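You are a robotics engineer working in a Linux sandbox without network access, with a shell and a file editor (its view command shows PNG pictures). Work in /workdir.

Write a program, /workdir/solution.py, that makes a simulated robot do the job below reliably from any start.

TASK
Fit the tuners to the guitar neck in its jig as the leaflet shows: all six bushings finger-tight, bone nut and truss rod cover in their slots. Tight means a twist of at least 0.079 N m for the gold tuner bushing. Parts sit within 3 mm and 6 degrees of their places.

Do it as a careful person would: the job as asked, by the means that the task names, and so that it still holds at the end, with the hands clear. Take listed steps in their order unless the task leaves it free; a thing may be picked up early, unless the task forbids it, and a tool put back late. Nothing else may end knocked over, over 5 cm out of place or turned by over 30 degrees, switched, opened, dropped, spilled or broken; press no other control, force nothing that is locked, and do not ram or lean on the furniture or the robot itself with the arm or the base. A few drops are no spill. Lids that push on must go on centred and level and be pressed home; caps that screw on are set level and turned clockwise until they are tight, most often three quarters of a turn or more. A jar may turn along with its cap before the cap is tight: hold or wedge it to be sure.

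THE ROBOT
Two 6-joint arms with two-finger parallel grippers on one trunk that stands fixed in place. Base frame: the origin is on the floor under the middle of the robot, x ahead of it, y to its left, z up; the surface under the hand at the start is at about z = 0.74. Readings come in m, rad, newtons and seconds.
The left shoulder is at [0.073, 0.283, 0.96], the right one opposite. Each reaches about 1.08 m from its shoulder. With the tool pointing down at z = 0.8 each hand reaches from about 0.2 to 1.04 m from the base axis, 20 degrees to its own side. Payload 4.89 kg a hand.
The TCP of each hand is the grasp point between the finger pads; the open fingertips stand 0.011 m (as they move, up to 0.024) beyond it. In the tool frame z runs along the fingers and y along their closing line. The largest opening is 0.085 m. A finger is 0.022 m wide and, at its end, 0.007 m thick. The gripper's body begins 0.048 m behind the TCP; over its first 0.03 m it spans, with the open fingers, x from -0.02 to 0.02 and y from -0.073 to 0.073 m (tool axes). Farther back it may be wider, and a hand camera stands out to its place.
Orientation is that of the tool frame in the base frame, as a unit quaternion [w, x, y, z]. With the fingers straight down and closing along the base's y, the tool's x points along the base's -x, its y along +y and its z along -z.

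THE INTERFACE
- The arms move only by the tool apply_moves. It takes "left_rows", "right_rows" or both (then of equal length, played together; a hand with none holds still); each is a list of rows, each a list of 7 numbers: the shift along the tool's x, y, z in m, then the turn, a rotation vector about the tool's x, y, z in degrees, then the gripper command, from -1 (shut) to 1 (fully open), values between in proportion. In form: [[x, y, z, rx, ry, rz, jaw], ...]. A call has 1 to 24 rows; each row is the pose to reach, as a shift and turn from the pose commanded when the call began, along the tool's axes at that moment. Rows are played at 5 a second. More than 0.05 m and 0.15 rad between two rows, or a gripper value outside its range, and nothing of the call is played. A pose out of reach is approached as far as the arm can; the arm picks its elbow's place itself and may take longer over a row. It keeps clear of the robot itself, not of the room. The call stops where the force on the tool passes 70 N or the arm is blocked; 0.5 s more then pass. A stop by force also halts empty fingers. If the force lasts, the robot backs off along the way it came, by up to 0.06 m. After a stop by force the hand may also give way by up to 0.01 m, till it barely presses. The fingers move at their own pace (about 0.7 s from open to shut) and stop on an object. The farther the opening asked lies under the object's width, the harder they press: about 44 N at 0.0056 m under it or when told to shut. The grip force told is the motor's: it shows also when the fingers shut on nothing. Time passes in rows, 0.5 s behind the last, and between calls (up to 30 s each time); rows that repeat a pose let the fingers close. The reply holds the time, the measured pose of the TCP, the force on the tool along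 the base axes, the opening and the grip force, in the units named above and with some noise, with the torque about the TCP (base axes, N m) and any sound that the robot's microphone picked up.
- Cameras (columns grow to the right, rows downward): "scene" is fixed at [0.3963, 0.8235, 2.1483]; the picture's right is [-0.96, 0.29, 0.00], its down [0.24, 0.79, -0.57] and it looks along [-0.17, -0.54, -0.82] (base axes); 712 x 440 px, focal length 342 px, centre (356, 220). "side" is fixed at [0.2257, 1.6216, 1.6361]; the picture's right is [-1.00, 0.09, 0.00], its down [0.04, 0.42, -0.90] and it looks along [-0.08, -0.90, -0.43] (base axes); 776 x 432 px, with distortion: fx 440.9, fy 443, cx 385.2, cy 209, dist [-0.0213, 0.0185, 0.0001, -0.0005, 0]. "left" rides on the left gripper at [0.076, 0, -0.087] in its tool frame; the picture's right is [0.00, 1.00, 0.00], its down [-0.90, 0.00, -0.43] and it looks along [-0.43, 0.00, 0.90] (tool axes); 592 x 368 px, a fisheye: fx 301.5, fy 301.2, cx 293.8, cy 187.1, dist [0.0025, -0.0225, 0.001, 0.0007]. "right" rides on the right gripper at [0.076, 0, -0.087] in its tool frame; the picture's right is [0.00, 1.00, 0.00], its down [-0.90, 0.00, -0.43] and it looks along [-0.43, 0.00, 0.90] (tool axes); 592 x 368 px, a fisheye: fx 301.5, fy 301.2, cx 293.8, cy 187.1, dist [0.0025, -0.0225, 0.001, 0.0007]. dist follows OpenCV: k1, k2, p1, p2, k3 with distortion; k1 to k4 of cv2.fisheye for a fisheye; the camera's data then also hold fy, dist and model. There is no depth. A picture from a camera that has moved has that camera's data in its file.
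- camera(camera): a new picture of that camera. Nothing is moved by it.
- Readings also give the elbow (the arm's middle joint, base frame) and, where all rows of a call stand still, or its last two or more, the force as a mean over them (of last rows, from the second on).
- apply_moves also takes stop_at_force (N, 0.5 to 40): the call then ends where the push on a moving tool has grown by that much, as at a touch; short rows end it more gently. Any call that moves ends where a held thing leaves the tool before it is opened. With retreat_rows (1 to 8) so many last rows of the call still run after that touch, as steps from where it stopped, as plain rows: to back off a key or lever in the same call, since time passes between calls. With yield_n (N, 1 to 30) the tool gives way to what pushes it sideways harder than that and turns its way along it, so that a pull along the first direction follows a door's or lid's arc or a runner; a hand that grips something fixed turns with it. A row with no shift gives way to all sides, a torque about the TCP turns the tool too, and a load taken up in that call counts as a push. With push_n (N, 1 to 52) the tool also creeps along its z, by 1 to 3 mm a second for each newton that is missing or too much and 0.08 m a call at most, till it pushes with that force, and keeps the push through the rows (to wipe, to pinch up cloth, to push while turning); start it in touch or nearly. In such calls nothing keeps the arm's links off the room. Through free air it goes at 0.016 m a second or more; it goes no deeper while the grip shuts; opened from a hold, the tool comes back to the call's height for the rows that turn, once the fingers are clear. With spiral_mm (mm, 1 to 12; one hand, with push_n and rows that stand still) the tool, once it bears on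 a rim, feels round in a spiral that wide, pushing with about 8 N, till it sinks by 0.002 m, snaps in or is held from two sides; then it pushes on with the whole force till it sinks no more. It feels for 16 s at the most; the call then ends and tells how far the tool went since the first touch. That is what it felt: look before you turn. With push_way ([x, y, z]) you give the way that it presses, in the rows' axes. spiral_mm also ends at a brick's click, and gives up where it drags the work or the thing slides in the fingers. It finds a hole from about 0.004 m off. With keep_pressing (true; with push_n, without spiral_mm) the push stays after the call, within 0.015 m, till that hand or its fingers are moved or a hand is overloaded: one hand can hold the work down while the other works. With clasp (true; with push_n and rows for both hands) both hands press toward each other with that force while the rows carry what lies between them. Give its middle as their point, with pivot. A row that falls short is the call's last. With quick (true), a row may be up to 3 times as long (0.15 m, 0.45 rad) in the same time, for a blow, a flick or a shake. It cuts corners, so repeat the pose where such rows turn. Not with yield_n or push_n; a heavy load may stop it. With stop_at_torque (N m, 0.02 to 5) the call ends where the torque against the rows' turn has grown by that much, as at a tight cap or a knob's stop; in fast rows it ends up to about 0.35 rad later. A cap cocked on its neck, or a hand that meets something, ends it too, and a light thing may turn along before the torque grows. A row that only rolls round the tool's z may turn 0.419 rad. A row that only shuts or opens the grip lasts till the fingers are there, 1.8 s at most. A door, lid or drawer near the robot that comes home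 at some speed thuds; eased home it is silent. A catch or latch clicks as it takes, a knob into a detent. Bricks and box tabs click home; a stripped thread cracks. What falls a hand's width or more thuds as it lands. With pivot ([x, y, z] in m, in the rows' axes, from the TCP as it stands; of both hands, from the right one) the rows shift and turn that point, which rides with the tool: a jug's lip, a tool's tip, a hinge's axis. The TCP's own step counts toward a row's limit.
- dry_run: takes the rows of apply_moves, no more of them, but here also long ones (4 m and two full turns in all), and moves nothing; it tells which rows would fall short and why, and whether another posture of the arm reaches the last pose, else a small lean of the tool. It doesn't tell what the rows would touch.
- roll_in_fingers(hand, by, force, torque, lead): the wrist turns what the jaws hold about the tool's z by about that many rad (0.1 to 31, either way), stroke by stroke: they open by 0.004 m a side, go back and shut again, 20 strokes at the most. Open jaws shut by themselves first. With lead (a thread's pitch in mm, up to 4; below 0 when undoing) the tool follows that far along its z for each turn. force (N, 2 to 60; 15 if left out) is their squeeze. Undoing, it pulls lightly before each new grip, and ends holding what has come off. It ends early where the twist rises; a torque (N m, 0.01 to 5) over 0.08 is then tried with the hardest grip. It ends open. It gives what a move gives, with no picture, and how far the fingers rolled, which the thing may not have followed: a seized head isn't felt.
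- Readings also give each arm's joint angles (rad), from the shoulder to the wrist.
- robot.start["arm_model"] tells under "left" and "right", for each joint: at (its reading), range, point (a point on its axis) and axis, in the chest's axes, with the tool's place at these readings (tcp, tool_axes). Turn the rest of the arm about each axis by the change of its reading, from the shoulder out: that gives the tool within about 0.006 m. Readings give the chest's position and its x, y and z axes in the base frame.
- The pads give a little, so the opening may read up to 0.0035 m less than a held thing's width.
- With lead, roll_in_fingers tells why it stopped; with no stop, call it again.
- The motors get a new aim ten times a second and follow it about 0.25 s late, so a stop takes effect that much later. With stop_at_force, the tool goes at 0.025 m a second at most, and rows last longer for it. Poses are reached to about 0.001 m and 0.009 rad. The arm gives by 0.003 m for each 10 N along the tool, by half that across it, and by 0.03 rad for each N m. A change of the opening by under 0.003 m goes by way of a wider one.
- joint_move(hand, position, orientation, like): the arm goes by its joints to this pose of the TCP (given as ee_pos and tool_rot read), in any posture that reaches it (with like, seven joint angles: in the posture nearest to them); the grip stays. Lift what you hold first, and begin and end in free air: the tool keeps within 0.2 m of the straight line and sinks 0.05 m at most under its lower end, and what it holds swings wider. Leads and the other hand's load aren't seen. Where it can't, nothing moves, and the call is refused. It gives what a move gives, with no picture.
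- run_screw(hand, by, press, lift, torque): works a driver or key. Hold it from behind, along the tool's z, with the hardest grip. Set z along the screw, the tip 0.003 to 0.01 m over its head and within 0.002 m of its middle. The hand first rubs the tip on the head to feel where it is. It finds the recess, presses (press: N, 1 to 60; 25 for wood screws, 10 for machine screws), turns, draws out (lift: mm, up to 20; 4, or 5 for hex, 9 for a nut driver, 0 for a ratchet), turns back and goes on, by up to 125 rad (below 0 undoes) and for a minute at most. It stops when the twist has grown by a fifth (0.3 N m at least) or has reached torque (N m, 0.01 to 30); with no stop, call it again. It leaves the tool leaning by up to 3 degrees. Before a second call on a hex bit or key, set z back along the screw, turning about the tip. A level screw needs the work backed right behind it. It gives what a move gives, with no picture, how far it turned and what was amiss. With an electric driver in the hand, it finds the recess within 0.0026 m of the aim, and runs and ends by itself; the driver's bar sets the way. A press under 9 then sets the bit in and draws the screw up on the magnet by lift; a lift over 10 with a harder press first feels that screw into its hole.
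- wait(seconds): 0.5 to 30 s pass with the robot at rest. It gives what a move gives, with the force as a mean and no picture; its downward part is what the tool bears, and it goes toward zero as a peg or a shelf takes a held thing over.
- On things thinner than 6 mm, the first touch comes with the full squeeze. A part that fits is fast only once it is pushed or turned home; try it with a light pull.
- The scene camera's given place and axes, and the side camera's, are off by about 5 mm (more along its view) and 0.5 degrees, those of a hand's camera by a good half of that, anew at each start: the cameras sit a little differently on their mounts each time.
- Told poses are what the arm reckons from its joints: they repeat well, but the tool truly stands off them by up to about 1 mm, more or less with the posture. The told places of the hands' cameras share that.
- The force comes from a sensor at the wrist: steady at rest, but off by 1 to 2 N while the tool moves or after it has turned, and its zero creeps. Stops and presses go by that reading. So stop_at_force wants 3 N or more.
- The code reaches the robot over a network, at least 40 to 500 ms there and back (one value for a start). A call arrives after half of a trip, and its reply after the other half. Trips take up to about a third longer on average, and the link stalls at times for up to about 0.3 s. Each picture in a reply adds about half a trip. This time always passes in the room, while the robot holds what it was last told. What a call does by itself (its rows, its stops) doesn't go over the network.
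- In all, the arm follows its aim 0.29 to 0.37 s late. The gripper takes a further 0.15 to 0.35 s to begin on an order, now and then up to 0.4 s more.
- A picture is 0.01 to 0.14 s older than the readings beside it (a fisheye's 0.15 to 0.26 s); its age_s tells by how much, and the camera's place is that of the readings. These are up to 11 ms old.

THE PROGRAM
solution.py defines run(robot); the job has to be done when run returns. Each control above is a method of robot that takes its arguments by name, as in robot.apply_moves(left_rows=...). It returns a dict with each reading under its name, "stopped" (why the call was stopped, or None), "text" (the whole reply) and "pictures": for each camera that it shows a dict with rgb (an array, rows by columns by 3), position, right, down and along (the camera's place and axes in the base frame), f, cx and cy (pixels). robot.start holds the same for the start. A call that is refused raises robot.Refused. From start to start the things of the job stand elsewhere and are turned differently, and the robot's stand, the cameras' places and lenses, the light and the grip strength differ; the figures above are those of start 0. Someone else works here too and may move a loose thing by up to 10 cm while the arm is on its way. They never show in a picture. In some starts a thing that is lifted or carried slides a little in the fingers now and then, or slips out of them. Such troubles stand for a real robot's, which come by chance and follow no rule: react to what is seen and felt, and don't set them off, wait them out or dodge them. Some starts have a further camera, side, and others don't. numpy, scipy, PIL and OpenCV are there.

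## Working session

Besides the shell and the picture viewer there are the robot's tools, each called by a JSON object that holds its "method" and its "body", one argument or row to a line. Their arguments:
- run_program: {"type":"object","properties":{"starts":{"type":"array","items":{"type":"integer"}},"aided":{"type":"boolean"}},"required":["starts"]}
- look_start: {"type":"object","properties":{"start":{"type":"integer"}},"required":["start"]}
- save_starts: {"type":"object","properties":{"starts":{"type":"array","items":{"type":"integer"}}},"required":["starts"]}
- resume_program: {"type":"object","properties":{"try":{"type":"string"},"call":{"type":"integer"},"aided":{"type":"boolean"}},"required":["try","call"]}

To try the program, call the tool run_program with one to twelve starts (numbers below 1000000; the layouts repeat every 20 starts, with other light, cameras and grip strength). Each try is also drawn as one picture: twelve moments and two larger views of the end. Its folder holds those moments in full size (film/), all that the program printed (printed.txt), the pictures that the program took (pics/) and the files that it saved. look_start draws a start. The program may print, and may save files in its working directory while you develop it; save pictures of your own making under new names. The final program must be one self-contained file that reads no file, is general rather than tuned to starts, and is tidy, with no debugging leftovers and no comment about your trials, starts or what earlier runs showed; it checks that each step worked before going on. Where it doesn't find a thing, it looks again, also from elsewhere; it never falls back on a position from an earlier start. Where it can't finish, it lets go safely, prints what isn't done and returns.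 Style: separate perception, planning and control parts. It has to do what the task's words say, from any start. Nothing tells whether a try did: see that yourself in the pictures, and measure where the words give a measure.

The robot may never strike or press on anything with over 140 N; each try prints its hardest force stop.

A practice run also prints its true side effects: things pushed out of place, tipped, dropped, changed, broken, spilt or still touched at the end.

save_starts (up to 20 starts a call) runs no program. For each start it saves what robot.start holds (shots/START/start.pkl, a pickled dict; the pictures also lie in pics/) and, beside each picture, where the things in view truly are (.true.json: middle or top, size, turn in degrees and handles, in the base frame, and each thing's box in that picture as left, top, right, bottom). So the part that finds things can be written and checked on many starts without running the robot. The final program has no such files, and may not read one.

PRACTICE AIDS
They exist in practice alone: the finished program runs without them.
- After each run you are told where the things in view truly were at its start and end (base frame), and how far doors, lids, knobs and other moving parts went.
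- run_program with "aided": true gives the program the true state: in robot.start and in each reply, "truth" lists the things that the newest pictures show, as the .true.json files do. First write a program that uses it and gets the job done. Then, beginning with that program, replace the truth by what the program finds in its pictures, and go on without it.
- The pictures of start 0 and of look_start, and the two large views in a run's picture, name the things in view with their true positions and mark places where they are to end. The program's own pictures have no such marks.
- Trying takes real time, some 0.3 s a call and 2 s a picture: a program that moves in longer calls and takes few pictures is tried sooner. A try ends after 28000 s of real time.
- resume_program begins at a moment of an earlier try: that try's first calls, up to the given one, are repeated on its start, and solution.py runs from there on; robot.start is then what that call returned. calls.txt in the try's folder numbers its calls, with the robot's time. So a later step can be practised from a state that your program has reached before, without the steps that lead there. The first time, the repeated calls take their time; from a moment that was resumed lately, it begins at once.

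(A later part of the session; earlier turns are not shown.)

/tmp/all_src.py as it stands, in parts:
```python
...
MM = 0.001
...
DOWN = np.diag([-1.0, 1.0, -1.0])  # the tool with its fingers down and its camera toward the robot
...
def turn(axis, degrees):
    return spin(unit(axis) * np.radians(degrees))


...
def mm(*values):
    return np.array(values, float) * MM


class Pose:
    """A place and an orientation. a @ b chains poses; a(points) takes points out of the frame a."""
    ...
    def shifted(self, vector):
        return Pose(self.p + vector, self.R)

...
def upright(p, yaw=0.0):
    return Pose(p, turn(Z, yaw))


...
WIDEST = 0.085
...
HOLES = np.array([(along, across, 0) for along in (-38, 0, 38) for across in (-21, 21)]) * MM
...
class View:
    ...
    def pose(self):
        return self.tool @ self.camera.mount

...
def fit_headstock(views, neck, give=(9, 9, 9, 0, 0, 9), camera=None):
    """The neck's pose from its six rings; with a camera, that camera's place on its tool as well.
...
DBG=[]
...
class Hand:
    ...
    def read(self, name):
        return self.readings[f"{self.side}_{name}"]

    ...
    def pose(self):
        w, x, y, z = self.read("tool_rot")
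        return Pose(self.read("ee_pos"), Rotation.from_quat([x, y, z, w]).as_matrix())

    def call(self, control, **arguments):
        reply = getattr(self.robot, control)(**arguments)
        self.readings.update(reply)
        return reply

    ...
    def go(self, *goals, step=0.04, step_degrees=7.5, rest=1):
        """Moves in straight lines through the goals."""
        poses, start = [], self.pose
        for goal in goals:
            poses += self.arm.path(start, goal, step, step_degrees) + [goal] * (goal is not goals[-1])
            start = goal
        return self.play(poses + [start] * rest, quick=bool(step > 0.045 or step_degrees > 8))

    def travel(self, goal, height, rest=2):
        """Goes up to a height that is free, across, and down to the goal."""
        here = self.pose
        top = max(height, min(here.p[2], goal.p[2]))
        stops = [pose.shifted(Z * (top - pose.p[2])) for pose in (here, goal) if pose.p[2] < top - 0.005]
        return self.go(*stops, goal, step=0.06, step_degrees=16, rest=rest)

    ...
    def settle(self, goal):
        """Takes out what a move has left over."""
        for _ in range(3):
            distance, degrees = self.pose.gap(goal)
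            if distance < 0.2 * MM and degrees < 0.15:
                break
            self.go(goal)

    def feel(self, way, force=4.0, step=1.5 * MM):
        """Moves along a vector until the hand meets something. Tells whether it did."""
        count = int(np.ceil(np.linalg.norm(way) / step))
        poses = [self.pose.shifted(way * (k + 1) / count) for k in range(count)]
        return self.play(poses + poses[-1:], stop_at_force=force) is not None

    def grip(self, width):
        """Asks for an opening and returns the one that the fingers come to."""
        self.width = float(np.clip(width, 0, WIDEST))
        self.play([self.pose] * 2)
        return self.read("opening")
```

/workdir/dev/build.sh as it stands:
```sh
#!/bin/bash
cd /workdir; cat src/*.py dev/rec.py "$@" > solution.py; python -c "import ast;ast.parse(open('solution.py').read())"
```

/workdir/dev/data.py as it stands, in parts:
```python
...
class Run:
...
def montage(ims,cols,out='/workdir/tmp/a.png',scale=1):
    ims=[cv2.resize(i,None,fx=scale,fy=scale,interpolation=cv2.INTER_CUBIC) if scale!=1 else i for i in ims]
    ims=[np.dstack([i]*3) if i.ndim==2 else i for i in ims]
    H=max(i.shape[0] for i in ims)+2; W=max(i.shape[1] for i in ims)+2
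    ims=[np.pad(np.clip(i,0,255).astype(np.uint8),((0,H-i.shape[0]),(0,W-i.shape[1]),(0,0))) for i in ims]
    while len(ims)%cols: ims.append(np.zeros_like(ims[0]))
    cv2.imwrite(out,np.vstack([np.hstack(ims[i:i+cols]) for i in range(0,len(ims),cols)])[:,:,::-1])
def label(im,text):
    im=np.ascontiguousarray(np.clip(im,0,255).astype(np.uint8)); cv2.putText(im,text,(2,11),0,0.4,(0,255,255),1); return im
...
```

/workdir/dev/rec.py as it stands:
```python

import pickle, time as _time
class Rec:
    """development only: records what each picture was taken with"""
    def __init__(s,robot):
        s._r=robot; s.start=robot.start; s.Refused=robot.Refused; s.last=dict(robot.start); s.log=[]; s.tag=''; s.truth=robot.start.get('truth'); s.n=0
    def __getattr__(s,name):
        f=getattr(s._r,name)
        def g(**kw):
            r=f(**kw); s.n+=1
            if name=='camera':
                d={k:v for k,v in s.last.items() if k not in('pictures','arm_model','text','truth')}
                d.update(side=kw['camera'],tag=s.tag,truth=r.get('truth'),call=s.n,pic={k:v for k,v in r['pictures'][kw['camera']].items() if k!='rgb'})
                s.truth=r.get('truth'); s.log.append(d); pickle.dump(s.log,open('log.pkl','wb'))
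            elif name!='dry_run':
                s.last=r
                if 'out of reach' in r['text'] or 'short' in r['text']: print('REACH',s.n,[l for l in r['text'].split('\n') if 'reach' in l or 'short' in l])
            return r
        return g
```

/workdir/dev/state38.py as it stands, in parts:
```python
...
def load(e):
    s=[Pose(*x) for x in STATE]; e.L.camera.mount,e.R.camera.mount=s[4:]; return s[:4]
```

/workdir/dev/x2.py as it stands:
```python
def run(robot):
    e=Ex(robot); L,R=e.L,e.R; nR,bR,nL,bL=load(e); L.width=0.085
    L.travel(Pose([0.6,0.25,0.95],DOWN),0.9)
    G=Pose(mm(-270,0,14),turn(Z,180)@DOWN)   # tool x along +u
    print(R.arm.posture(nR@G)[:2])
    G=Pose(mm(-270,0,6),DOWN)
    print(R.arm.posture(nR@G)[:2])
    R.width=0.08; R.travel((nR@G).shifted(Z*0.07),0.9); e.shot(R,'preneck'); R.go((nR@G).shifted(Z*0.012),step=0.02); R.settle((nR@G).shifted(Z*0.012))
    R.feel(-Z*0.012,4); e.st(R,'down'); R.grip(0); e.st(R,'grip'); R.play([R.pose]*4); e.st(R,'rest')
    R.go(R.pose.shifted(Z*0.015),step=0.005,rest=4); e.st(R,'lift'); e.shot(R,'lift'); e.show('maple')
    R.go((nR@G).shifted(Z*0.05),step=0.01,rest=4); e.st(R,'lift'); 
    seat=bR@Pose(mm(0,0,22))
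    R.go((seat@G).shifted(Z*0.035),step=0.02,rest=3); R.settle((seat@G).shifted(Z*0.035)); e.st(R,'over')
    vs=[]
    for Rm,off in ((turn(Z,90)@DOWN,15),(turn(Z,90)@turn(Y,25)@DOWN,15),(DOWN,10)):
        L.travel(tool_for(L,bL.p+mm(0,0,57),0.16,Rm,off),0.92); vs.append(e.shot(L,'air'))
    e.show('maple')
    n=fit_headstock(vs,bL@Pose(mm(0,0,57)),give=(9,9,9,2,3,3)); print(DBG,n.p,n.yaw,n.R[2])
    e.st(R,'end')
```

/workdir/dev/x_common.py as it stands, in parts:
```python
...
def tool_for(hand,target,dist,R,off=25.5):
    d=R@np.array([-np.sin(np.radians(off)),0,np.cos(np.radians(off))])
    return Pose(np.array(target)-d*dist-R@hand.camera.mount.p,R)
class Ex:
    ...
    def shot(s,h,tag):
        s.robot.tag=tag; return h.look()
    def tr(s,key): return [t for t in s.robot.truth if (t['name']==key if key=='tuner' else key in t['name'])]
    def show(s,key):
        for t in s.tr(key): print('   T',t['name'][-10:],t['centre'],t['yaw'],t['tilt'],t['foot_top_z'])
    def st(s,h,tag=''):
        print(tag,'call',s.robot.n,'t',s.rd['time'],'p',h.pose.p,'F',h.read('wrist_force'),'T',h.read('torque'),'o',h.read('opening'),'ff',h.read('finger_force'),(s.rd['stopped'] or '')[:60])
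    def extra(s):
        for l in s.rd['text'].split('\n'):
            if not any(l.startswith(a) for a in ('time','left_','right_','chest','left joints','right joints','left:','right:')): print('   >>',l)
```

{"method": "resume_program", "body": {
  "try": "011_start38",
  "call": 146,
  "aided": true
}}

```text
start 38: the program crashed; ended at 242 s after 0 calls; force stops 0; side effects: none; picture: runs/012_start38/film.png
truly, at the start (base frame, m): maple guitar neck middle [0.49, -0.256, 0.776], turned -90.0 degrees; tuner middle [0.784, 0.298, 0.76], turned -85.0 degrees; tuner middle [0.562, 0.3, 0.76], turned 82.0 degrees; tuner middle [0.697, 0.256, 0.77], turned -105.0 degrees; tuner middle [0.806, 0.224, 0.76], turned -154.0 degrees; tuner middle [0.507, 0.206, 0.77], turned -121.0 degrees; tuner middle [0.755, 0.094, 0.76], turned 81.0 degrees; slotted bone nut middle [0.464, 0.223, 0.758], turned 0.0 degrees; cream truss rod cover middle [0.468, 0.118, 0.755], turned -141.0 degrees; gold tuner bushing middle [0.518, 0.105, 0.745], turned -96.0 degrees; gold tuner bushing middle [0.817, 0.145, 0.745], turned 50.0 degrees; gold tuner bushing middle [0.651, 0.301, 0.745], turned 130.0 degrees; gold tuner bushing middle [0.419, 0.003, 0.745], turned -2.0 degrees; gold tuner bushing middle [0.558, 0.088, 0.745], turned -23.0 degrees; gold tuner bushing middle [0.525, 0.34, 0.745], turned -19.0 degrees; red tuner board middle [0.6, 0.187, 0.749], turned -90.0 degrees
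truly, at the end (base frame, m): maple guitar neck middle [0.49, -0.256, 0.776], turned -90.0 degrees; tuner middle [0.684, -0.044, 0.789], turned 90.0 degrees; tuner middle [0.616, -0.044, 0.789], turned -89.0 degrees; tuner middle [0.684, -0.006, 0.789], turned 90.0 degrees; tuner middle [0.616, -0.006, 0.789], turned -90.0 degrees; tuner middle [0.684, 0.032, 0.789], turned 90.0 degrees; tuner middle [0.616, 0.032, 0.789], turned -91.0 degrees; slotted bone nut middle [0.466, 0.223, 0.758], turned -1.0 degrees; cream truss rod cover middle [0.468, 0.118, 0.755], turned -142.0 degrees; gold tuner bushing middle [0.518, 0.105, 0.745], turned -97.0 degrees; gold tuner bushing middle [0.817, 0.145, 0.745], turned 50.0 degrees; gold tuner bushing middle [0.651, 0.301, 0.745], turned 130.0 degrees; gold tuner bushing middle [0.419, 0.003, 0.745], turned -2.0 degrees; gold tuner bushing middle [0.558, 0.088, 0.745], turned -23.0 degrees; red tuner board middle [0.602, 0.184, 0.749], turned -91.0 degrees; tuner jig middle [0.65, -0.262, 0.768], turned -90.0 degrees
Traceback (most recent call last):
  File "solution.py", line 769, in run
    e=Ex(robot); L,R=e.L,e.R; nR,bR,nL,bL=load(e); L.width=0.085
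  File "solution.py", line 753, in __init__
    s.robot=Rec(robot); s.rd=dict(robot.start); s.L,s.R=Hand(s.robot,'left',s.rd),Hand(s.robot,'right',s.rd)
                                                                                  ~~~~^^^^^^^^^^^^^^^^^^^^^^
  File "solution.py", line 656, in __init__
    self.camera = Camera(robot.start["pictures"][side], self.pose)
                         ~~~~~~~~~~~~~~~~~~~~~~~^^^^^^
KeyError: 'right'
```

```bash
cd /workdir && python - <<'E'
s=open('dev/rec.py').read()
s=s.replace("s._r=robot; s.start=robot.start;","""s._r=robot; s.start=dict(robot.start); s.start['pictures']=dict(s.start.get('pictures',{}))
        for h in('left','right'):
            if h not in s.start['pictures']: s.start['pictures'][h]=robot.camera(camera=h)['pictures'][h]
        pass;""")
open('dev/rec.py','w').write(s)
E
dev/build.sh dev/x_common.py dev/state38.py dev/x2.py
```

```text
(no output)
```

{"method": "resume_program", "body": {
  "try": "011_start38",
  "call": 146,
  "aided": true
}}

```text
start 38: the program ran to its end; ended at 280 s after 24 calls; force stops 0; side effects: nk neck is still touched; picture: runs/013_start38/film.png
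truly, at the start (base frame, m): maple guitar neck middle [0.49, -0.256, 0.776], turned -90.0 degrees; tuner middle [0.784, 0.298, 0.76], turned -85.0 degrees; tuner middle [0.562, 0.3, 0.76], turned 82.0 degrees; tuner middle [0.697, 0.256, 0.77], turned -105.0 degrees; tuner middle [0.806, 0.224, 0.76], turned -154.0 degrees; tuner middle [0.507, 0.206, 0.77], turned -121.0 degrees; tuner middle [0.755, 0.094, 0.76], turned 81.0 degrees; slotted bone nut middle [0.464, 0.223, 0.758], turned 0.0 degrees; cream truss rod cover middle [0.468, 0.118, 0.755], turned -141.0 degrees; gold tuner bushing middle [0.518, 0.105, 0.745], turned -96.0 degrees; gold tuner bushing middle [0.817, 0.145, 0.745], turned 50.0 degrees; gold tuner bushing middle [0.651, 0.301, 0.745], turned 130.0 degrees; gold tuner bushing middle [0.419, 0.003, 0.745], turned -2.0 degrees; gold tuner bushing middle [0.558, 0.088, 0.745], turned -23.0 degrees; gold tuner bushing middle [0.525, 0.34, 0.745], turned -19.0 degrees; red tuner board middle [0.6, 0.187, 0.749], turned -90.0 degrees
truly, at the end (base frame, m): maple guitar neck middle [0.65, -0.256, 0.829], turned -90.0 degrees; tuner middle [0.684, -0.044, 0.789], turned 90.0 degrees; tuner middle [0.616, -0.044, 0.789], turned -89.0 degrees; tuner middle [0.684, -0.006, 0.789], turned 90.0 degrees; tuner middle [0.616, -0.006, 0.789], turned -90.0 degrees; tuner middle [0.684, 0.032, 0.789], turned 90.0 degrees; tuner middle [0.616, 0.032, 0.789], turned -91.0 degrees; slotted bone nut middle [0.466, 0.223, 0.758], turned -1.0 degrees; cream truss rod cover middle [0.468, 0.118, 0.755], turned -142.0 degrees; gold tuner bushing middle [0.518, 0.105, 0.745], turned -97.0 degrees; gold tuner bushing middle [0.651, 0.301, 0.745], turned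 130.0 degrees; gold tuner bushing middle [0.419, 0.003, 0.745], turned -2.0 degrees; gold tuner bushing middle [0.558, 0.088, 0.745], turned -23.0 degrees; gold tuner bushing middle [0.525, 0.34, 0.745], turned -19.0 degrees; tuner jig middle [0.65, -0.262, 0.768], turned -90.0 degrees; neck board middle [0.49, -0.262, 0.752], turned -90.0 degrees
(np.float64(0.41793845659604967), np.float64(91.36597397123528))
(np.float64(0.4159312809152082), np.float64(-88.63402602894475))
down call 8 t 255.8 p [ 0.4901 -0.2753  0.7843] F [0.4, 0.1, 0.7] T [-0.01, 0.06, 0.0] o 0.0803 ff 0.0 
grip call 9 t 258.1 p [ 0.4901 -0.2751  0.7845] F [-0.3, 0.1, 0.1] T [0.01, -0.06, 0.04] o 0.0477 ff 36.1 
rest call 10 t 259.7 p [ 0.4901 -0.2751  0.7845] F [0.4, 0.1, 0.4] T [-0.03, 0.04, -0.01] o 0.0477 ff 36.2 
lift call 11 t 262.0 p [ 0.4896 -0.2751  0.7992] F [0.1, 0.4, -5.2] T [-0.01, 0.02, 0.0] o 0.0477 ff 36.7 
   T uitar neck [0.49, -0.256, 0.791] -90.0 0 [0.779, 0.804]
lift call 13 t 264.5 p [ 0.4904 -0.2752  0.8335] F [0.2, 0.0, -5.1] T [0.03, 0.04, 0.0] o 0.0477 ff 36.0 
over call 17 t 270.9 p [ 0.6501 -0.2755  0.837 ] F [0.2, -0.1, -5.0] T [0.05, 0.03, 0.0] o 0.0477 ff 35.9 
   T uitar neck [0.65, -0.256, 0.829] -90.0 0 [0.814, 0.843]
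[(18, np.float64(0.29371311186544347))] [ 0.6508 -0.0057  0.8282] 90.08319030667887 [-0.0036 -0.0066  1.    ]
end call 23 t 279.9 p [ 0.6502 -0.2752  0.8369] F [0.3, -0.1, -4.8] T [0.05, 0.04, 0.0] o 0.0477 ff 36.5
```

```bash
cd /workdir && python - <<'E'
exec(open('/workdir/dev/data.py').read())
r=Run('runs/013_start38')
montage([label(v.rgb,v.tag) for v in r.views],2)
E
```

```text
(no output)
```

View /workdir/tmp/a.png

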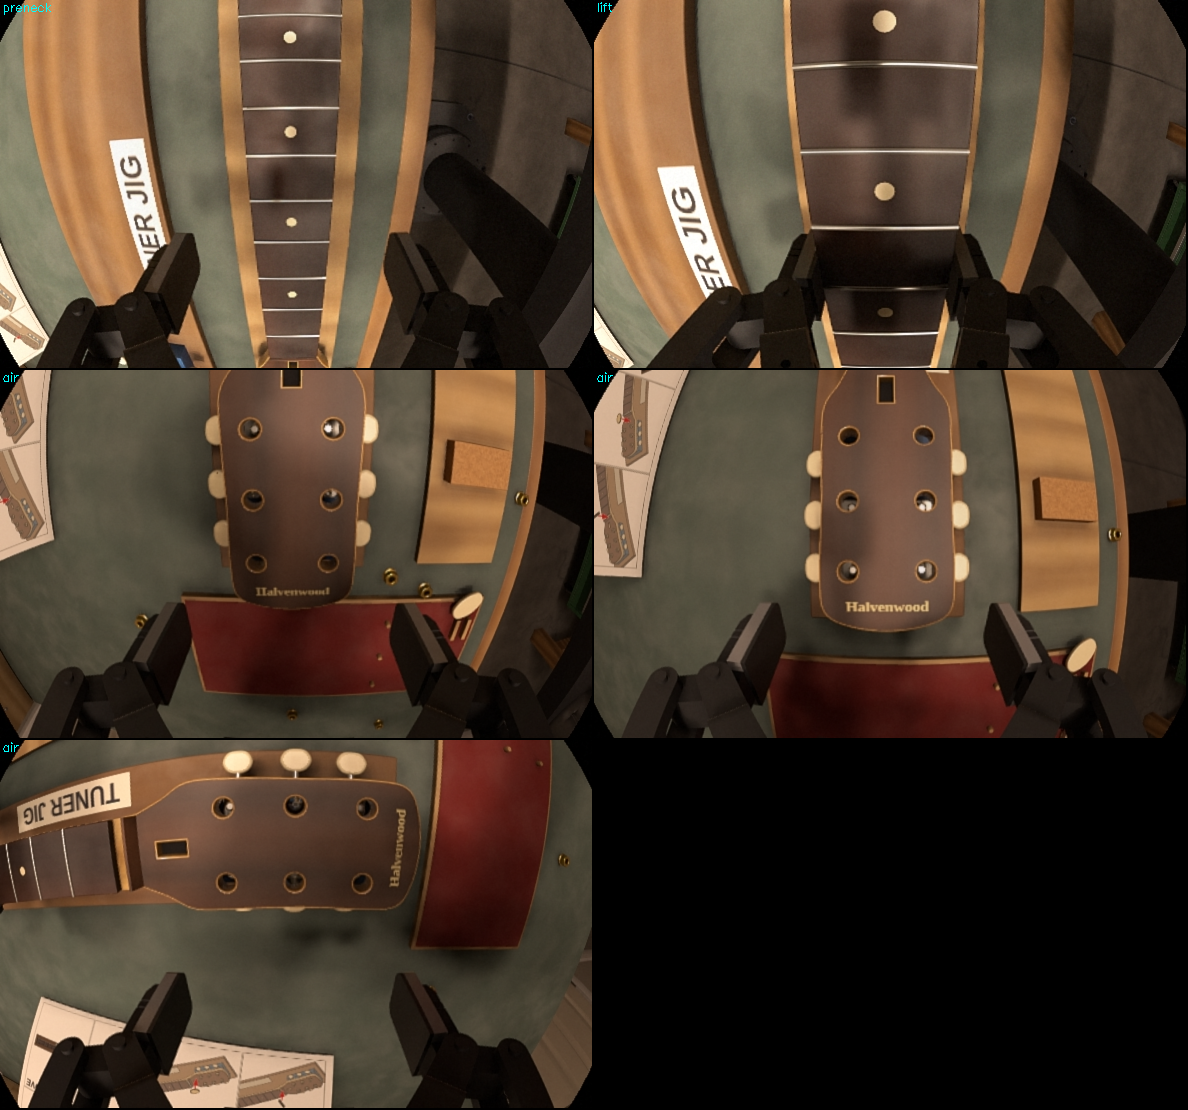

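```bash
cd /workdir && tail -3 runs/013_start38/calls.txt; cat > dev/x3.py <<'E'
def run(robot):
    e=Ex(robot); L,R=e.L,e.R; nR,bR,nL,bL=load(e); L.width=0.085
    R.go(R.pose.shifted(-Z*0.002),step=0.01)
    for k in range(3):
        hit=R.feel(-Z*0.04,4,1.5*MM); e.st(R,'down')
        e.shot(L,'down'); e.show('maple')
        if hit: break
    R.feel(-Z*0.01,6,0.5*MM); e.st(R,'down2'); e.shot(L,'down'); e.show('maple')
    R.grip(0.075); R.go(R.pose.shifted(Z*0.08),step=0.02); R.travel(e.park['right'],0.9)
    vs=[]
    for Rm,off in ((DOWN,10),(turn(Z,90)@DOWN,15),(turn(Z,-90)@DOWN,15)):
        L.travel(tool_for(L,bL.p+mm(0,0,22),0.15,Rm,off),0.86); vs.append(e.shot(L,'seated'))
    e.show('maple'); e.show('tuner')
    n=fit_headstock(vs,bL@Pose(mm(0,0,22)),give=(9,9,9,2,3,3)); print(DBG,n.p,n.yaw,n.R[2])
    # bushing
    c=np.array([0.651,0.301,0.74]); P=upright(c,130-120)
    G=Pose(mm(0,0,4.6+24.4),DOWN)
    L.width=0.03; L.travel((P@G).shifted(Z*0.05),0.86); e.shot(L,'preb'); e.show('bushing'); L.go(P@G,step=0.02); L.settle(P@G); L.grip(0); e.st(L,'grip')
    L.go(L.pose.shifted(Z*0.06),step=0.025); e.shot(L,'held')
    goal=Pose(n(HOLES[0]),DOWN).shifted(Z*0.029)
    L.travel(goal.shifted(Z*0.03),0.87); L.go(goal.shifted(Z*0.02),step=0.02); L.settle(goal.shifted(Z*0.02)); e.shot(L,'over'); e.show('bushing')
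    L.feel(-Z*0.03,4,1*MM); e.st(L,'on'); e.extra(); e.shot(L,'on'); e.show('bushing')
E
dev/build.sh dev/x_common.py dev/state38.py dev/x3.py
```

```text
168 276.5 s camera
169 279.9 s apply_moves
170 280.0 s camera
```

{"method": "resume_program", "body": {
  "try": "013_start38",
  "call": 169,
  "aided": true
}}

```text
start 38: the program ran to its end; ended at 330 s after 34 calls; force stops 0; side effects: nk bush is still touched; picture: runs/014_start38/film.png
truly, at the start (base frame, m): maple guitar neck middle [0.49, -0.256, 0.776], turned -90.0 degrees; tuner middle [0.784, 0.298, 0.76], turned -85.0 degrees; tuner middle [0.562, 0.3, 0.76], turned 82.0 degrees; tuner middle [0.697, 0.256, 0.77], turned -105.0 degrees; tuner middle [0.806, 0.224, 0.76], turned -154.0 degrees; tuner middle [0.507, 0.206, 0.77], turned -121.0 degrees; tuner middle [0.755, 0.094, 0.76], turned 81.0 degrees; slotted bone nut middle [0.464, 0.223, 0.758], turned 0.0 degrees; cream truss rod cover middle [0.468, 0.118, 0.755], turned -141.0 degrees; gold tuner bushing middle [0.518, 0.105, 0.745], turned -96.0 degrees; gold tuner bushing middle [0.817, 0.145, 0.745], turned 50.0 degrees; gold tuner bushing middle [0.651, 0.301, 0.745], turned 130.0 degrees; gold tuner bushing middle [0.419, 0.003, 0.745], turned -2.0 degrees; gold tuner bushing middle [0.558, 0.088, 0.745], turned -23.0 degrees; gold tuner bushing middle [0.525, 0.34, 0.745], turned -19.0 degrees; red tuner board middle [0.6, 0.187, 0.749], turned -90.0 degrees
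truly, at the end (base frame, m): maple guitar neck middle [0.65, -0.256, 0.794], turned -90.0 degrees; tuner middle [0.684, -0.044, 0.789], turned 90.0 degrees; tuner middle [0.616, -0.044, 0.789], turned -89.0 degrees; tuner middle [0.684, -0.006, 0.789], turned 90.0 degrees; tuner middle [0.616, -0.006, 0.789], turned -91.0 degrees; tuner middle [0.684, 0.032, 0.789], turned 90.0 degrees; tuner middle [0.616, 0.032, 0.789], turned -91.0 degrees; slotted bone nut middle [0.466, 0.223, 0.758], turned -1.0 degrees; cream truss rod cover middle [0.468, 0.118, 0.755], turned -142.0 degrees; gold tuner bushing middle [0.518, 0.105, 0.745], turned -97.0 degrees; gold tuner bushing middle [0.817, 0.145, 0.745], turned 50.0 degrees; gold tuner bushing middle [0.671, -0.044, 0.804], turned 120.0 degrees; gold tuner bushing middle [0.419, 0.003, 0.745], turned -2.0 degrees; gold tuner bushing middle [0.558, 0.088, 0.745], turned -23.0 degrees; tuner jig middle [0.65, -0.262, 0.768], turned -90.0 degrees; red tuner board middle [0.602, 0.184, 0.749], turned -91.0 degrees
down call 2 t 287.0 p [ 0.6498 -0.2752  0.8027] F [0.4, -0.2, -5.2] T [0.16, 0.07, 0.02] o 0.0477 ff 36.9 stopped in row 24 (right hand): the force on the tool change
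   T uitar neck [0.65, -0.256, 0.795] -90.0 0 [0.782, 0.808]
down2 call 4 t 289.0 p [ 0.6497 -0.2752  0.8025] F [-0.5, 0.2, -4.7] T [-0.03, -0.03, -0.02] o 0.0477 ff 36.8 stopped in row 6 (right hand): the force on the tool changed
   T uitar neck [0.65, -0.256, 0.795] -90.0 0 [0.782, 0.807]
   T uitar neck [0.65, -0.256, 0.794] -90.0 0 [0.782, 0.807]
   T tuner [0.684, -0.044, 0.789] 90.0 0 [0.769, 0.809]
   T tuner [0.616, -0.044, 0.789] -89.0 0 [0.769, 0.809]
   T tuner [0.684, -0.006, 0.789] 90.0 0 [0.769, 0.809]
   T tuner [0.616, -0.006, 0.789] -91.0 0 [0.769, 0.809]
   T tuner [0.684, 0.032, 0.789] 90.0 0 [0.769, 0.809]
   T tuner [0.616, 0.032, 0.789] -91.0 0 [0.769, 0.809]
[(18, np.float64(0.10162351354779275))] [ 0.6502 -0.0057  0.796 ] 90.06393733519485 [-0.0006 -0.0041  1.    ]
   T er bushing [0.518, 0.105, 0.745] -97.0 0 [0.74, 0.751]
   T er bushing [0.817, 0.145, 0.745] 50.0 0 [0.74, 0.751]
   T er bushing [0.651, 0.301, 0.745] 130.0 0 [0.74, 0.751]
   T er bushing [0.558, 0.088, 0.745] -23.0 0 [0.74, 0.751]
   T er bushing [0.525, 0.34, 0.745] -19.0 0 [0.74, 0.751]
grip call 22 t 315.8 p [0.651  0.3014 0.769 ] F [6.5, 6.7, -0.8] T [-1.02, 1.02, 0.08] o 0.0134 ff 36.6 
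   T er bushing [0.518, 0.105, 0.745] -97.0 0 [0.74, 0.751]
   T er bushing [0.817, 0.145, 0.745] 50.0 0 [0.74, 0.751]
   T er bushing [0.672, -0.045, 0.822] 120.0 0 [0.816, 0.827]
   T er bushing [0.558, 0.088, 0.745] -23.0 0 [0.74, 0.751]
on call 31 t 329.8 p [ 0.6711 -0.044   0.8277] F [-0.1, 0.1, 1.7] T [0.05, 0.03, 0.02] o 0.0134 ff 37.0 stopped in row 19 (left hand): the force on the tool changed
   >> stopped in row 19 (left hand): the force on the tool changed by as much as was asked; the commanded pose now lies on the row's line, as far along as the tool got
   T er bushing [0.518, 0.105, 0.745] -97.0 0 [0.74, 0.751]
   T er bushing [0.817, 0.145, 0.745] 50.0 0 [0.74, 0.751]
   T er bushing [0.671, -0.044, 0.804] 120.0 0 [0.799, 0.81]
   T er bushing [0.558, 0.088, 0.745] -23.0 0 [0.74, 0.751]
```

```bash
cd /workdir && tail -3 runs/014_start38/calls.txt; python - <<'E'
exec(open('/workdir/dev/data.py').read())
r=Run('runs/014_start38')
vs=r.views
montage([label(cv2.resize((255*(v.rgb[130:330,196:396]/255.)**0.7).astype(np.uint8),None,fx=2.5,fy=2.5,interpolation=cv2.INTER_CUBIC),v.tag) for v in vs[-6:]],3)
E
```

```text
201 325.4 s camera
202 329.8 s apply_moves
203 329.9 s camera
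```

View /workdir/tmp/a.png

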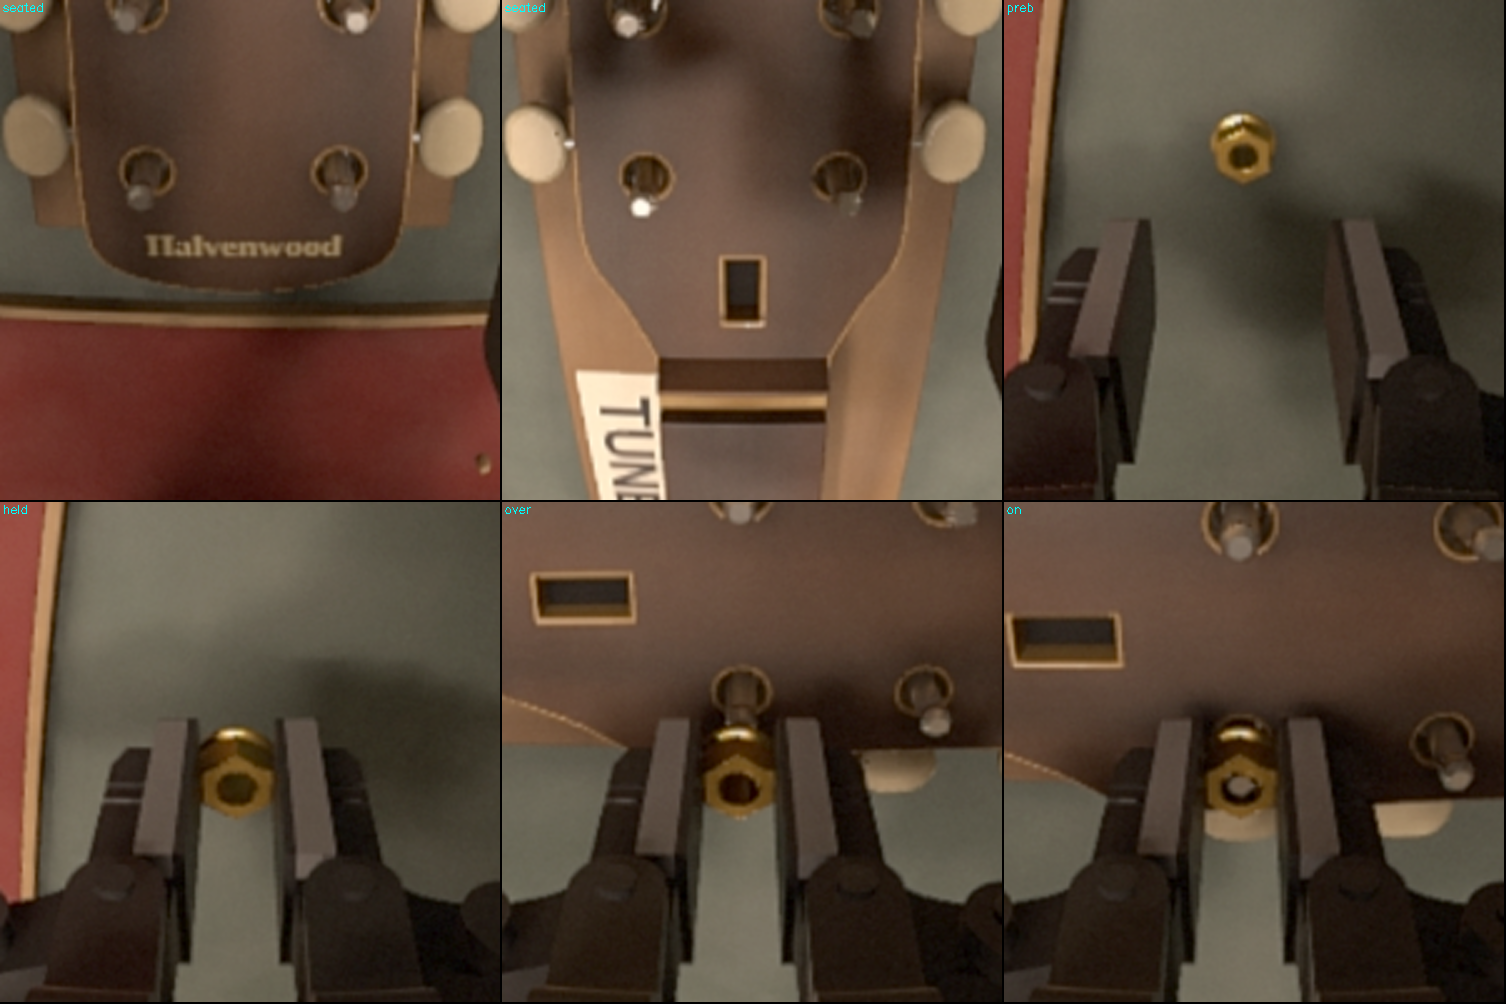

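```bash
cd /workdir && cat > dev/x4.py <<'E'
def run(robot):
    e=Ex(robot); L,R=e.L,e.R; nR,bR,nL,bL=load(e)
    def bu():
        e.shot(L,'roll')
        for t in e.tr('bushing'):
            if t['centre'][2]>0.78: print('   B',t['centre'],t['yaw'],t['tilt'],t['foot_top_z'])
    for k in range(9):
        L.call('roll_in_fingers',hand='left',by=3.14,force=15,torque=0.12,lead=1.0); e.st(L,'roll'); e.extra(); bu()
        print([k for k in e.rd.keys() if 'left' not in k and 'right' not in k]) if k==0 else 0
        if 'tight' in e.rd['text'] or 'twist' in e.rd['text']: break
    e.show('tuner')
E
dev/build.sh dev/x_common.py dev/state38.py dev/x4.py
```

```text
(no output)
```

{"method": "resume_program", "body": {
  "try": "014_start38",
  "call": 203,
  "aided": true
}}

```text
start 38: the program ran to its end; ended at 479 s after 19 calls; force stops 0; side effects: none; picture: runs/015_start38/film.png
truly, at the start (base frame, m): maple guitar neck middle [0.49, -0.256, 0.776], turned -90.0 degrees; tuner middle [0.784, 0.298, 0.76], turned -85.0 degrees; tuner middle [0.562, 0.3, 0.76], turned 82.0 degrees; tuner middle [0.697, 0.256, 0.77], turned -105.0 degrees; tuner middle [0.806, 0.224, 0.76], turned -154.0 degrees; tuner middle [0.507, 0.206, 0.77], turned -121.0 degrees; tuner middle [0.755, 0.094, 0.76], turned 81.0 degrees; slotted bone nut middle [0.464, 0.223, 0.758], turned 0.0 degrees; cream truss rod cover middle [0.468, 0.118, 0.755], turned -141.0 degrees; gold tuner bushing middle [0.518, 0.105, 0.745], turned -96.0 degrees; gold tuner bushing middle [0.817, 0.145, 0.745], turned 50.0 degrees; gold tuner bushing middle [0.651, 0.301, 0.745], turned 130.0 degrees; gold tuner bushing middle [0.419, 0.003, 0.745], turned -2.0 degrees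; gold tuner bushing middle [0.558, 0.088, 0.745], turned -23.0 degrees; gold tuner bushing middle [0.525, 0.34, 0.745], turned -19.0 degrees; red tuner board middle [0.6, 0.187, 0.749], turned -90.0 degrees
truly, at the end (base frame, m): maple guitar neck middle [0.65, -0.256, 0.794], turned -90.0 degrees; tuner middle [0.684, -0.045, 0.789], turned 86.0 degrees; tuner middle [0.616, -0.044, 0.789], turned -89.0 degrees; tuner middle [0.684, -0.006, 0.789], turned 90.0 degrees; tuner middle [0.616, -0.006, 0.789], turned -91.0 degrees; tuner middle [0.684, 0.032, 0.789], turned 90.0 degrees; tuner middle [0.616, 0.032, 0.789], turned -90.0 degrees; slotted bone nut middle [0.466, 0.223, 0.758], turned -1.0 degrees; cream truss rod cover middle [0.468, 0.118, 0.755], turned -142.0 degrees; gold tuner bushing middle [0.518, 0.105, 0.745], turned -97.0 degrees; gold tuner bushing middle [0.817, 0.145, 0.745], turned 50.0 degrees; gold tuner bushing middle [0.671, -0.044, 0.8], turned -58.0 degrees; gold tuner bushing middle [0.419, 0.003, 0.745], turned -2.0 degrees; gold tuner bushing middle [0.558, 0.088, 0.745], turned -23.0 degrees; gold tuner bushing middle [0.525, 0.34, 0.745], turned -19.0 degrees; tuner jig middle [0.65, -0.262, 0.768], turned -90.0 degrees
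roll call 1 t 338.8 p [ 0.6721 -0.044   0.8272] F [-6.7, -5.8, 0.9] T [0.9, -1.03, -0.06] o 0.0218 ff 0.1 
   >> fingers rolled: 3.142
   >> strokes: 2
   B [0.67, -0.044, 0.804] -60.0 0 [0.798, 0.809]
['stopped', 'text', 'time', 'chest position', 'chest axes', 'taken', 'truth', 'pictures', 'arm_model', 'fingers rolled', 'strokes']
roll call 3 t 356.1 p [ 0.671  -0.0435  0.827 ] F [-7.0, -5.6, 0.1] T [0.86, -1.05, -0.08] o 0.0218 ff 0.0 
   >> fingers rolled: 3.142
   >> strokes: 2
   B [0.671, -0.044, 0.803] 120.0 0 [0.798, 0.809]
roll call 5 t 373.7 p [ 0.6712 -0.0431  0.8263] F [-7.3, -6.4, 1.1] T [0.97, -1.11, -0.07] o 0.0218 ff 0.1 
   >> fingers rolled: 3.142
   >> strokes: 2
   B [0.671, -0.044, 0.803] -60.0 0 [0.797, 0.808]
roll call 7 t 391.4 p [ 0.6717 -0.0431  0.8259] F [-6.8, -5.9, 0.9] T [0.9, -1.04, -0.07] o 0.0218 ff 0.0 
   >> fingers rolled: 3.142
   >> strokes: 2
   B [0.671, -0.044, 0.802] 120.0 0 [0.797, 0.808]
roll call 9 t 408.7 p [ 0.6715 -0.0432  0.8255] F [-6.0, -5.1, 1.1] T [0.78, -0.93, -0.06] o 0.0218 ff 0.0 
   >> fingers rolled: 3.142
   >> strokes: 2
   B [0.671, -0.044, 0.802] -59.0 0 [0.796, 0.807]
roll call 11 t 426.1 p [ 0.6717 -0.0435  0.8252] F [-6.1, -5.7, 1.6] T [0.86, -0.94, -0.06] o 0.0218 ff 0.0 
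   >> fingers rolled: 3.142
   >> strokes: 2
   B [0.671, -0.044, 0.801] 121.0 0 [0.796, 0.807]
roll call 13 t 443.7 p [ 0.6716 -0.0432  0.8247] F [-5.9, -5.8, 0.9] T [0.9, -0.89, -0.07] o 0.0218 ff 0.0 
   >> fingers rolled: 3.142
   >> strokes: 2
   B [0.671, -0.044, 0.801] -59.0 0 [0.795, 0.806]
roll call 15 t 461.0 p [ 0.6716 -0.0432  0.8241] F [-5.8, -5.6, 0.6] T [0.85, -0.89, -0.07] o 0.0218 ff 0.1 
   >> fingers rolled: 3.142
   >> strokes: 2
   B [0.671, -0.044, 0.8] 122.0 0 [0.795, 0.806]
roll call 17 t 478.3 p [ 0.6717 -0.0434  0.8236] F [-6.7, -6.0, 1.2] T [0.93, -1.04, -0.08] o 0.0218 ff 0.0 
   >> fingers rolled: 3.142
   >> strokes: 2
   B [0.671, -0.044, 0.8] -58.0 0 [0.794, 0.805]
   T tuner [0.684, -0.045, 0.789] 86.0 0 [0.769, 0.809]
   T tuner [0.616, -0.044, 0.789] -89.0 0 [0.769, 0.809]
   T tuner [0.684, -0.006, 0.789] 90.0 0 [0.769, 0.809]
   T tuner [0.616, -0.006, 0.789] -91.0 0 [0.769, 0.809]
   T tuner [0.684, 0.032, 0.789] 90.0 0 [0.769, 0.809]
   T tuner [0.616, 0.032, 0.789] -90.0 0 [0.769, 0.809]
```

```bash
cd /workdir && tail -2 runs/015_start38/calls.txt; cat > dev/x5.py <<'E'
def run(robot):
    e=Ex(robot); L,R=e.L,e.R; nR,bR,nL,bL=load(e)
    def bu():
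        e.shot(L,'roll')
        for t in e.tr('bushing'):
            if t['centre'][2]>0.78: print('   B',t['centre'],t['yaw'],t['tilt'],t['foot_top_z'])
    for k in range(3):
        r=L.call('roll_in_fingers',hand='left',by=15,force=15,torque=0.12,lead=1.0); e.st(L,'roll'); e.extra(); print({k:v for k,v in r.items() if 'left' not in k and 'right' not in k and k not in('text','truth','arm_model','chest axes')}); bu()
    e.show('tuner'); e.show('maple')
E
dev/build.sh dev/x_common.py dev/state38.py dev/x5.py
```

```text
221 478.3 s roll_in_fingers
222 478.4 s camera
```

{"method": "resume_program", "body": {
  "try": "015_start38",
  "call": 222,
  "aided": true
}}

```text
start 38: the program ran to its end; ended at 561 s after 7 calls; force stops 0; side effects: none; picture: runs/016_start38/film.png
truly, at the start (base frame, m): maple guitar neck middle [0.49, -0.256, 0.776], turned -90.0 degrees; tuner middle [0.784, 0.298, 0.76], turned -85.0 degrees; tuner middle [0.562, 0.3, 0.76], turned 82.0 degrees; tuner middle [0.697, 0.256, 0.77], turned -105.0 degrees; tuner middle [0.806, 0.224, 0.76], turned -154.0 degrees; tuner middle [0.507, 0.206, 0.77], turned -121.0 degrees; tuner middle [0.755, 0.094, 0.76], turned 81.0 degrees; slotted bone nut middle [0.464, 0.223, 0.758], turned 0.0 degrees; cream truss rod cover middle [0.468, 0.118, 0.755], turned -141.0 degrees; gold tuner bushing middle [0.518, 0.105, 0.745], turned -96.0 degrees; gold tuner bushing middle [0.817, 0.145, 0.745], turned 50.0 degrees; gold tuner bushing middle [0.651, 0.301, 0.745], turned 130.0 degrees; gold tuner bushing middle [0.419, 0.003, 0.745], turned -2.0 degrees; gold tuner bushing middle [0.558, 0.088, 0.745], turned -23.0 degrees; gold tuner bushing middle [0.525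, 0.34, 0.745], turned -19.0 degrees; red tuner board middle [0.6, 0.187, 0.749], turned -90.0 degrees
truly, at the end (base frame, m): maple guitar neck middle [0.65, -0.256, 0.794], turned -90.0 degrees; tuner middle [0.684, -0.045, 0.789], turned 86.0 degrees; tuner middle [0.616, -0.044, 0.789], turned -89.0 degrees; tuner middle [0.684, -0.006, 0.789], turned 90.0 degrees; tuner middle [0.616, -0.006, 0.789], turned -91.0 degrees; tuner middle [0.684, 0.032, 0.789], turned 90.0 degrees; tuner middle [0.616, 0.032, 0.789], turned -90.0 degrees; slotted bone nut middle [0.466, 0.223, 0.758], turned -1.0 degrees; cream truss rod cover middle [0.468, 0.118, 0.755], turned -142.0 degrees; gold tuner bushing middle [0.518, 0.105, 0.745], turned -97.0 degrees; gold tuner bushing middle [0.817, 0.145, 0.745], turned 50.0 degrees; gold tuner bushing middle [0.671, -0.044, 0.798], turned 94.0 degrees; gold tuner bushing middle [0.419, 0.003, 0.745], turned -2.0 degrees; gold tuner bushing middle [0.558, 0.088, 0.745], turned -23.0 degrees; tuner jig middle [0.65, -0.262, 0.768], turned -90.0 degrees; red tuner board middle [0.602, 0.184, 0.749], turned -91.0 degrees
roll call 1 t 535.2 p [ 0.6716 -0.0434  0.8221] F [-2.1, -2.3, 0.0] T [0.36, -0.32, -0.03] o 0.0211 ff 0.0 the twist at the wrist rose to the torque asked for
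   >> fingers rolled: 9.791
   >> strokes: 6
   >> stopped: the twist at the wrist rose to the torque asked for
{'stopped': 'the twist at the wrist rose to the torque asked for', 'time': 535.2, 'chest position': [0.0, 0.0001, 0.96], 'fingers rolled': 9.791, 'strokes': 6, 'pictures': {}}
   B [0.671, -0.044, 0.798] 98.0 0 [0.793, 0.804]
roll call 3 t 547.6 p [ 0.6716 -0.0435  0.8221] F [-3.1, -2.2, 0.5] T [0.35, -0.47, -0.03] o 0.0192 ff 0.0 the twist at the wrist rose to the torque asked for
   >> fingers rolled: 0.017
   >> strokes: 2
   >> stopped: the twist at the wrist rose to the torque asked for
{'stopped': 'the twist at the wrist rose to the torque asked for', 'time': 547.6, 'chest position': [0.0, 0.0001, 0.96], 'fingers rolled': 0.017, 'strokes': 2, 'pictures': {}}
   B [0.671, -0.044, 0.798] 96.0 0 [0.793, 0.804]
roll call 5 t 560.3 p [ 0.6717 -0.0435  0.8221] F [-3.8, -2.5, 0.6] T [0.4, -0.57, -0.03] o 0.0192 ff 0.0 the twist at the wrist rose to the torque asked for
   >> fingers rolled: 0.017
   >> strokes: 2
   >> stopped: the twist at the wrist rose to the torque asked for
{'stopped': 'the twist at the wrist rose to the torque asked for', 'time': 560.3, 'chest position': [0.0, 0.0001, 0.96], 'fingers rolled': 0.017, 'strokes': 2, 'pictures': {}}
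   B [0.671, -0.044, 0.798] 94.0 0 [0.793, 0.804]
   T tuner [0.684, -0.045, 0.789] 86.0 0 [0.769, 0.809]
   T tuner [0.616, -0.044, 0.789] -89.0 0 [0.769, 0.809]
   T tuner [0.684, -0.006, 0.789] 90.0 0 [0.769, 0.809]
   T tuner [0.616, -0.006, 0.789] -91.0 0 [0.769, 0.809]
   T tuner [0.684, 0.032, 0.789] 90.0 0 [0.769, 0.809]
   T tuner [0.616, 0.032, 0.789] -90.0 0 [0.769, 0.809]
   T uitar neck [0.65, -0.256, 0.794] -90.0 0 [0.782, 0.807]
```

```bash
cd /workdir && tail -7 runs/016_start38/calls.txt; cat > dev/x6.py <<'E'
def run(robot):
    e=Ex(robot); L,R=e.L,e.R; nR,bR,nL,bL=load(e)
    def bu():
        e.shot(L,'roll')
        return [(t['centre'],t['yaw']) for t in e.tr('bushing') if t['centre'][2]>0.78]
    L.grip(0); 
    for k in range(14):
        L.call('apply_moves',left_rows=[[0,0,0,0,0,1.0 if k else 0,-1]]*4)
        q=L.pose.R; print(k,round(np.degrees(np.arctan2(q[1,1],q[0,1])),2),L.read('torque'),bu() if k%3==0 else '',[l for l in e.rd['text'].split('\n') if 'sound' in l or 'crack' in l])
    L.grip(0.03); print(bu())
E
dev/build.sh dev/x_common.py dev/state38.py dev/x6.py
```

```text
223 478.6 s camera
224 535.2 s roll_in_fingers
225 535.3 s camera
226 547.6 s roll_in_fingers
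227 547.7 s camera
228 560.3 s roll_in_fingers
229 560.4 s camera
```

{"method": "resume_program", "body": {
  "try": "016_start38",
  "call": 225,
  "aided": true
}}

```text
start 38: the program ran to its end; ended at 562 s after 23 calls; force stops 0; side effects: none; picture: runs/017_start38/film.png
truly, at the start (base frame, m): maple guitar neck middle [0.49, -0.256, 0.776], turned -90.0 degrees; tuner middle [0.784, 0.298, 0.76], turned -85.0 degrees; tuner middle [0.562, 0.3, 0.76], turned 82.0 degrees; tuner middle [0.697, 0.256, 0.77], turned -105.0 degrees; tuner middle [0.806, 0.224, 0.76], turned -154.0 degrees; tuner middle [0.507, 0.206, 0.77], turned -121.0 degrees; tuner middle [0.755, 0.094, 0.76], turned 81.0 degrees; slotted bone nut middle [0.464, 0.223, 0.758], turned 0.0 degrees; cream truss rod cover middle [0.468, 0.118, 0.755], turned -141.0 degrees; gold tuner bushing middle [0.518, 0.105, 0.745], turned -96.0 degrees; gold tuner bushing middle [0.817, 0.145, 0.745], turned 50.0 degrees; gold tuner bushing middle [0.651, 0.301, 0.745], turned 130.0 degrees; gold tuner bushing middle [0.419, 0.003, 0.745], turned -2.0 degrees; gold tuner bushing middle [0.558, 0.088, 0.745], turned -23.0 degrees; gold tuner bushing middle [0.525, 0.34, 0.745], turned -19.0 degrees; red tuner board middle [0.6, 0.187, 0.749], turned -90.0 degrees
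truly, at the end (base frame, m): maple guitar neck middle [0.65, -0.256, 0.794], turned -90.0 degrees; tuner middle [0.684, -0.045, 0.789], turned 86.0 degrees; tuner middle [0.616, -0.044, 0.789], turned -89.0 degrees; tuner middle [0.684, -0.006, 0.789], turned 90.0 degrees; tuner middle [0.616, -0.006, 0.789], turned -91.0 degrees; tuner middle [0.684, 0.032, 0.789], turned 90.0 degrees; tuner middle [0.616, 0.032, 0.789], turned -90.0 degrees; slotted bone nut middle [0.466, 0.223, 0.758], turned -1.0 degrees; cream truss rod cover middle [0.468, 0.118, 0.755], turned -142.0 degrees; gold tuner bushing middle [0.518, 0.105, 0.745], turned -97.0 degrees; gold tuner bushing middle [0.817, 0.145, 0.745], turned 50.0 degrees; gold tuner bushing middle [0.671, -0.044, 0.798], turned 86.0 degrees; gold tuner bushing middle [0.419, 0.003, 0.745], turned -2.0 degrees; gold tuner bushing middle [0.558, 0.088, 0.745], turned -23.0 degrees; tuner jig middle [0.65, -0.262, 0.768], turned -90.0 degrees; red tuner board middle [0.602, 0.184, 0.749], turned -91.0 degrees
0 37.79 [0.39, -0.44, -0.03] [([0.671, -0.044, 0.798], 98.0)] []
1 36.92 [0.47, -0.47, 0.04]  []
2 36.0 [0.56, -0.34, 0.05]  []
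3 35.07 [0.48, -0.47, 0.04] [([0.671, -0.044, 0.798], 95.0)] []
4 34.05 [0.47, -0.46, 0.05]  []
5 33.13 [0.45, -0.45, 0.04]  []
6 32.1 [0.46, -0.46, 0.05] [([0.671, -0.044, 0.798], 93.0)] []
7 31.18 [0.54, -0.5, 0.04]  []
8 30.15 [0.36, -0.55, 0.07]  []
9 29.07 [0.49, -0.47, 0.08] [([0.671, -0.044, 0.798], 90.0)] []
10 28.15 [0.5, -0.5, 0.04]  []
11 27.23 [0.49, -0.45, 0.06]  []
12 26.15 [0.43, -0.5, 0.09] [([0.671, -0.044, 0.798], 87.0)] []
13 25.16 [0.49, -0.53, 0.07]  []
[([0.671, -0.044, 0.798], 86.0)]
```

```bash
cd /workdir && cat > dev/x6.py <<'E'
def run(robot):
    e=Ex(robot); L,R=e.L,e.R; nR,bR,nL,bL=load(e)
    def bu():
        e.shot(L,'roll')
        return [(t['centre'][2],t['yaw']) for t in e.tr('bushing') if t['centre'][2]>0.78]
    def tz(n=4): return round(np.mean([L.call('apply_moves',left_rows=[[0,0,0,0,0,0,2*L.width/WIDEST-1]])['left_torque'][2] for _ in range(n)]),3)
    L.width=0.021; z0=tz(8); print('zero',z0)
    L.grip(0); print(e.rd['text'][:900])
    for k in range(22):
        L.call('apply_moves',left_rows=[[0,0,0,0,0,(4.0 if k<12 else 8) if k else 0,-1]]*2); t1=L.read('torque')[2]; snd=[l for l in e.rd['text'].split('\n') if 'sound' in l or 'crack' in l]
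        q=L.pose.R; print(k,round(np.degrees(np.arctan2(q[1,1],q[0,1])),1),round(t1-z0,2),round(tz()-z0,3),bu() if k%2==0 else '',snd)
    L.grip(0.03); print(bu(),tz(8))
E
dev/build.sh dev/x_common.py dev/state38.py dev/x6.py
```

```text
(no output)
```

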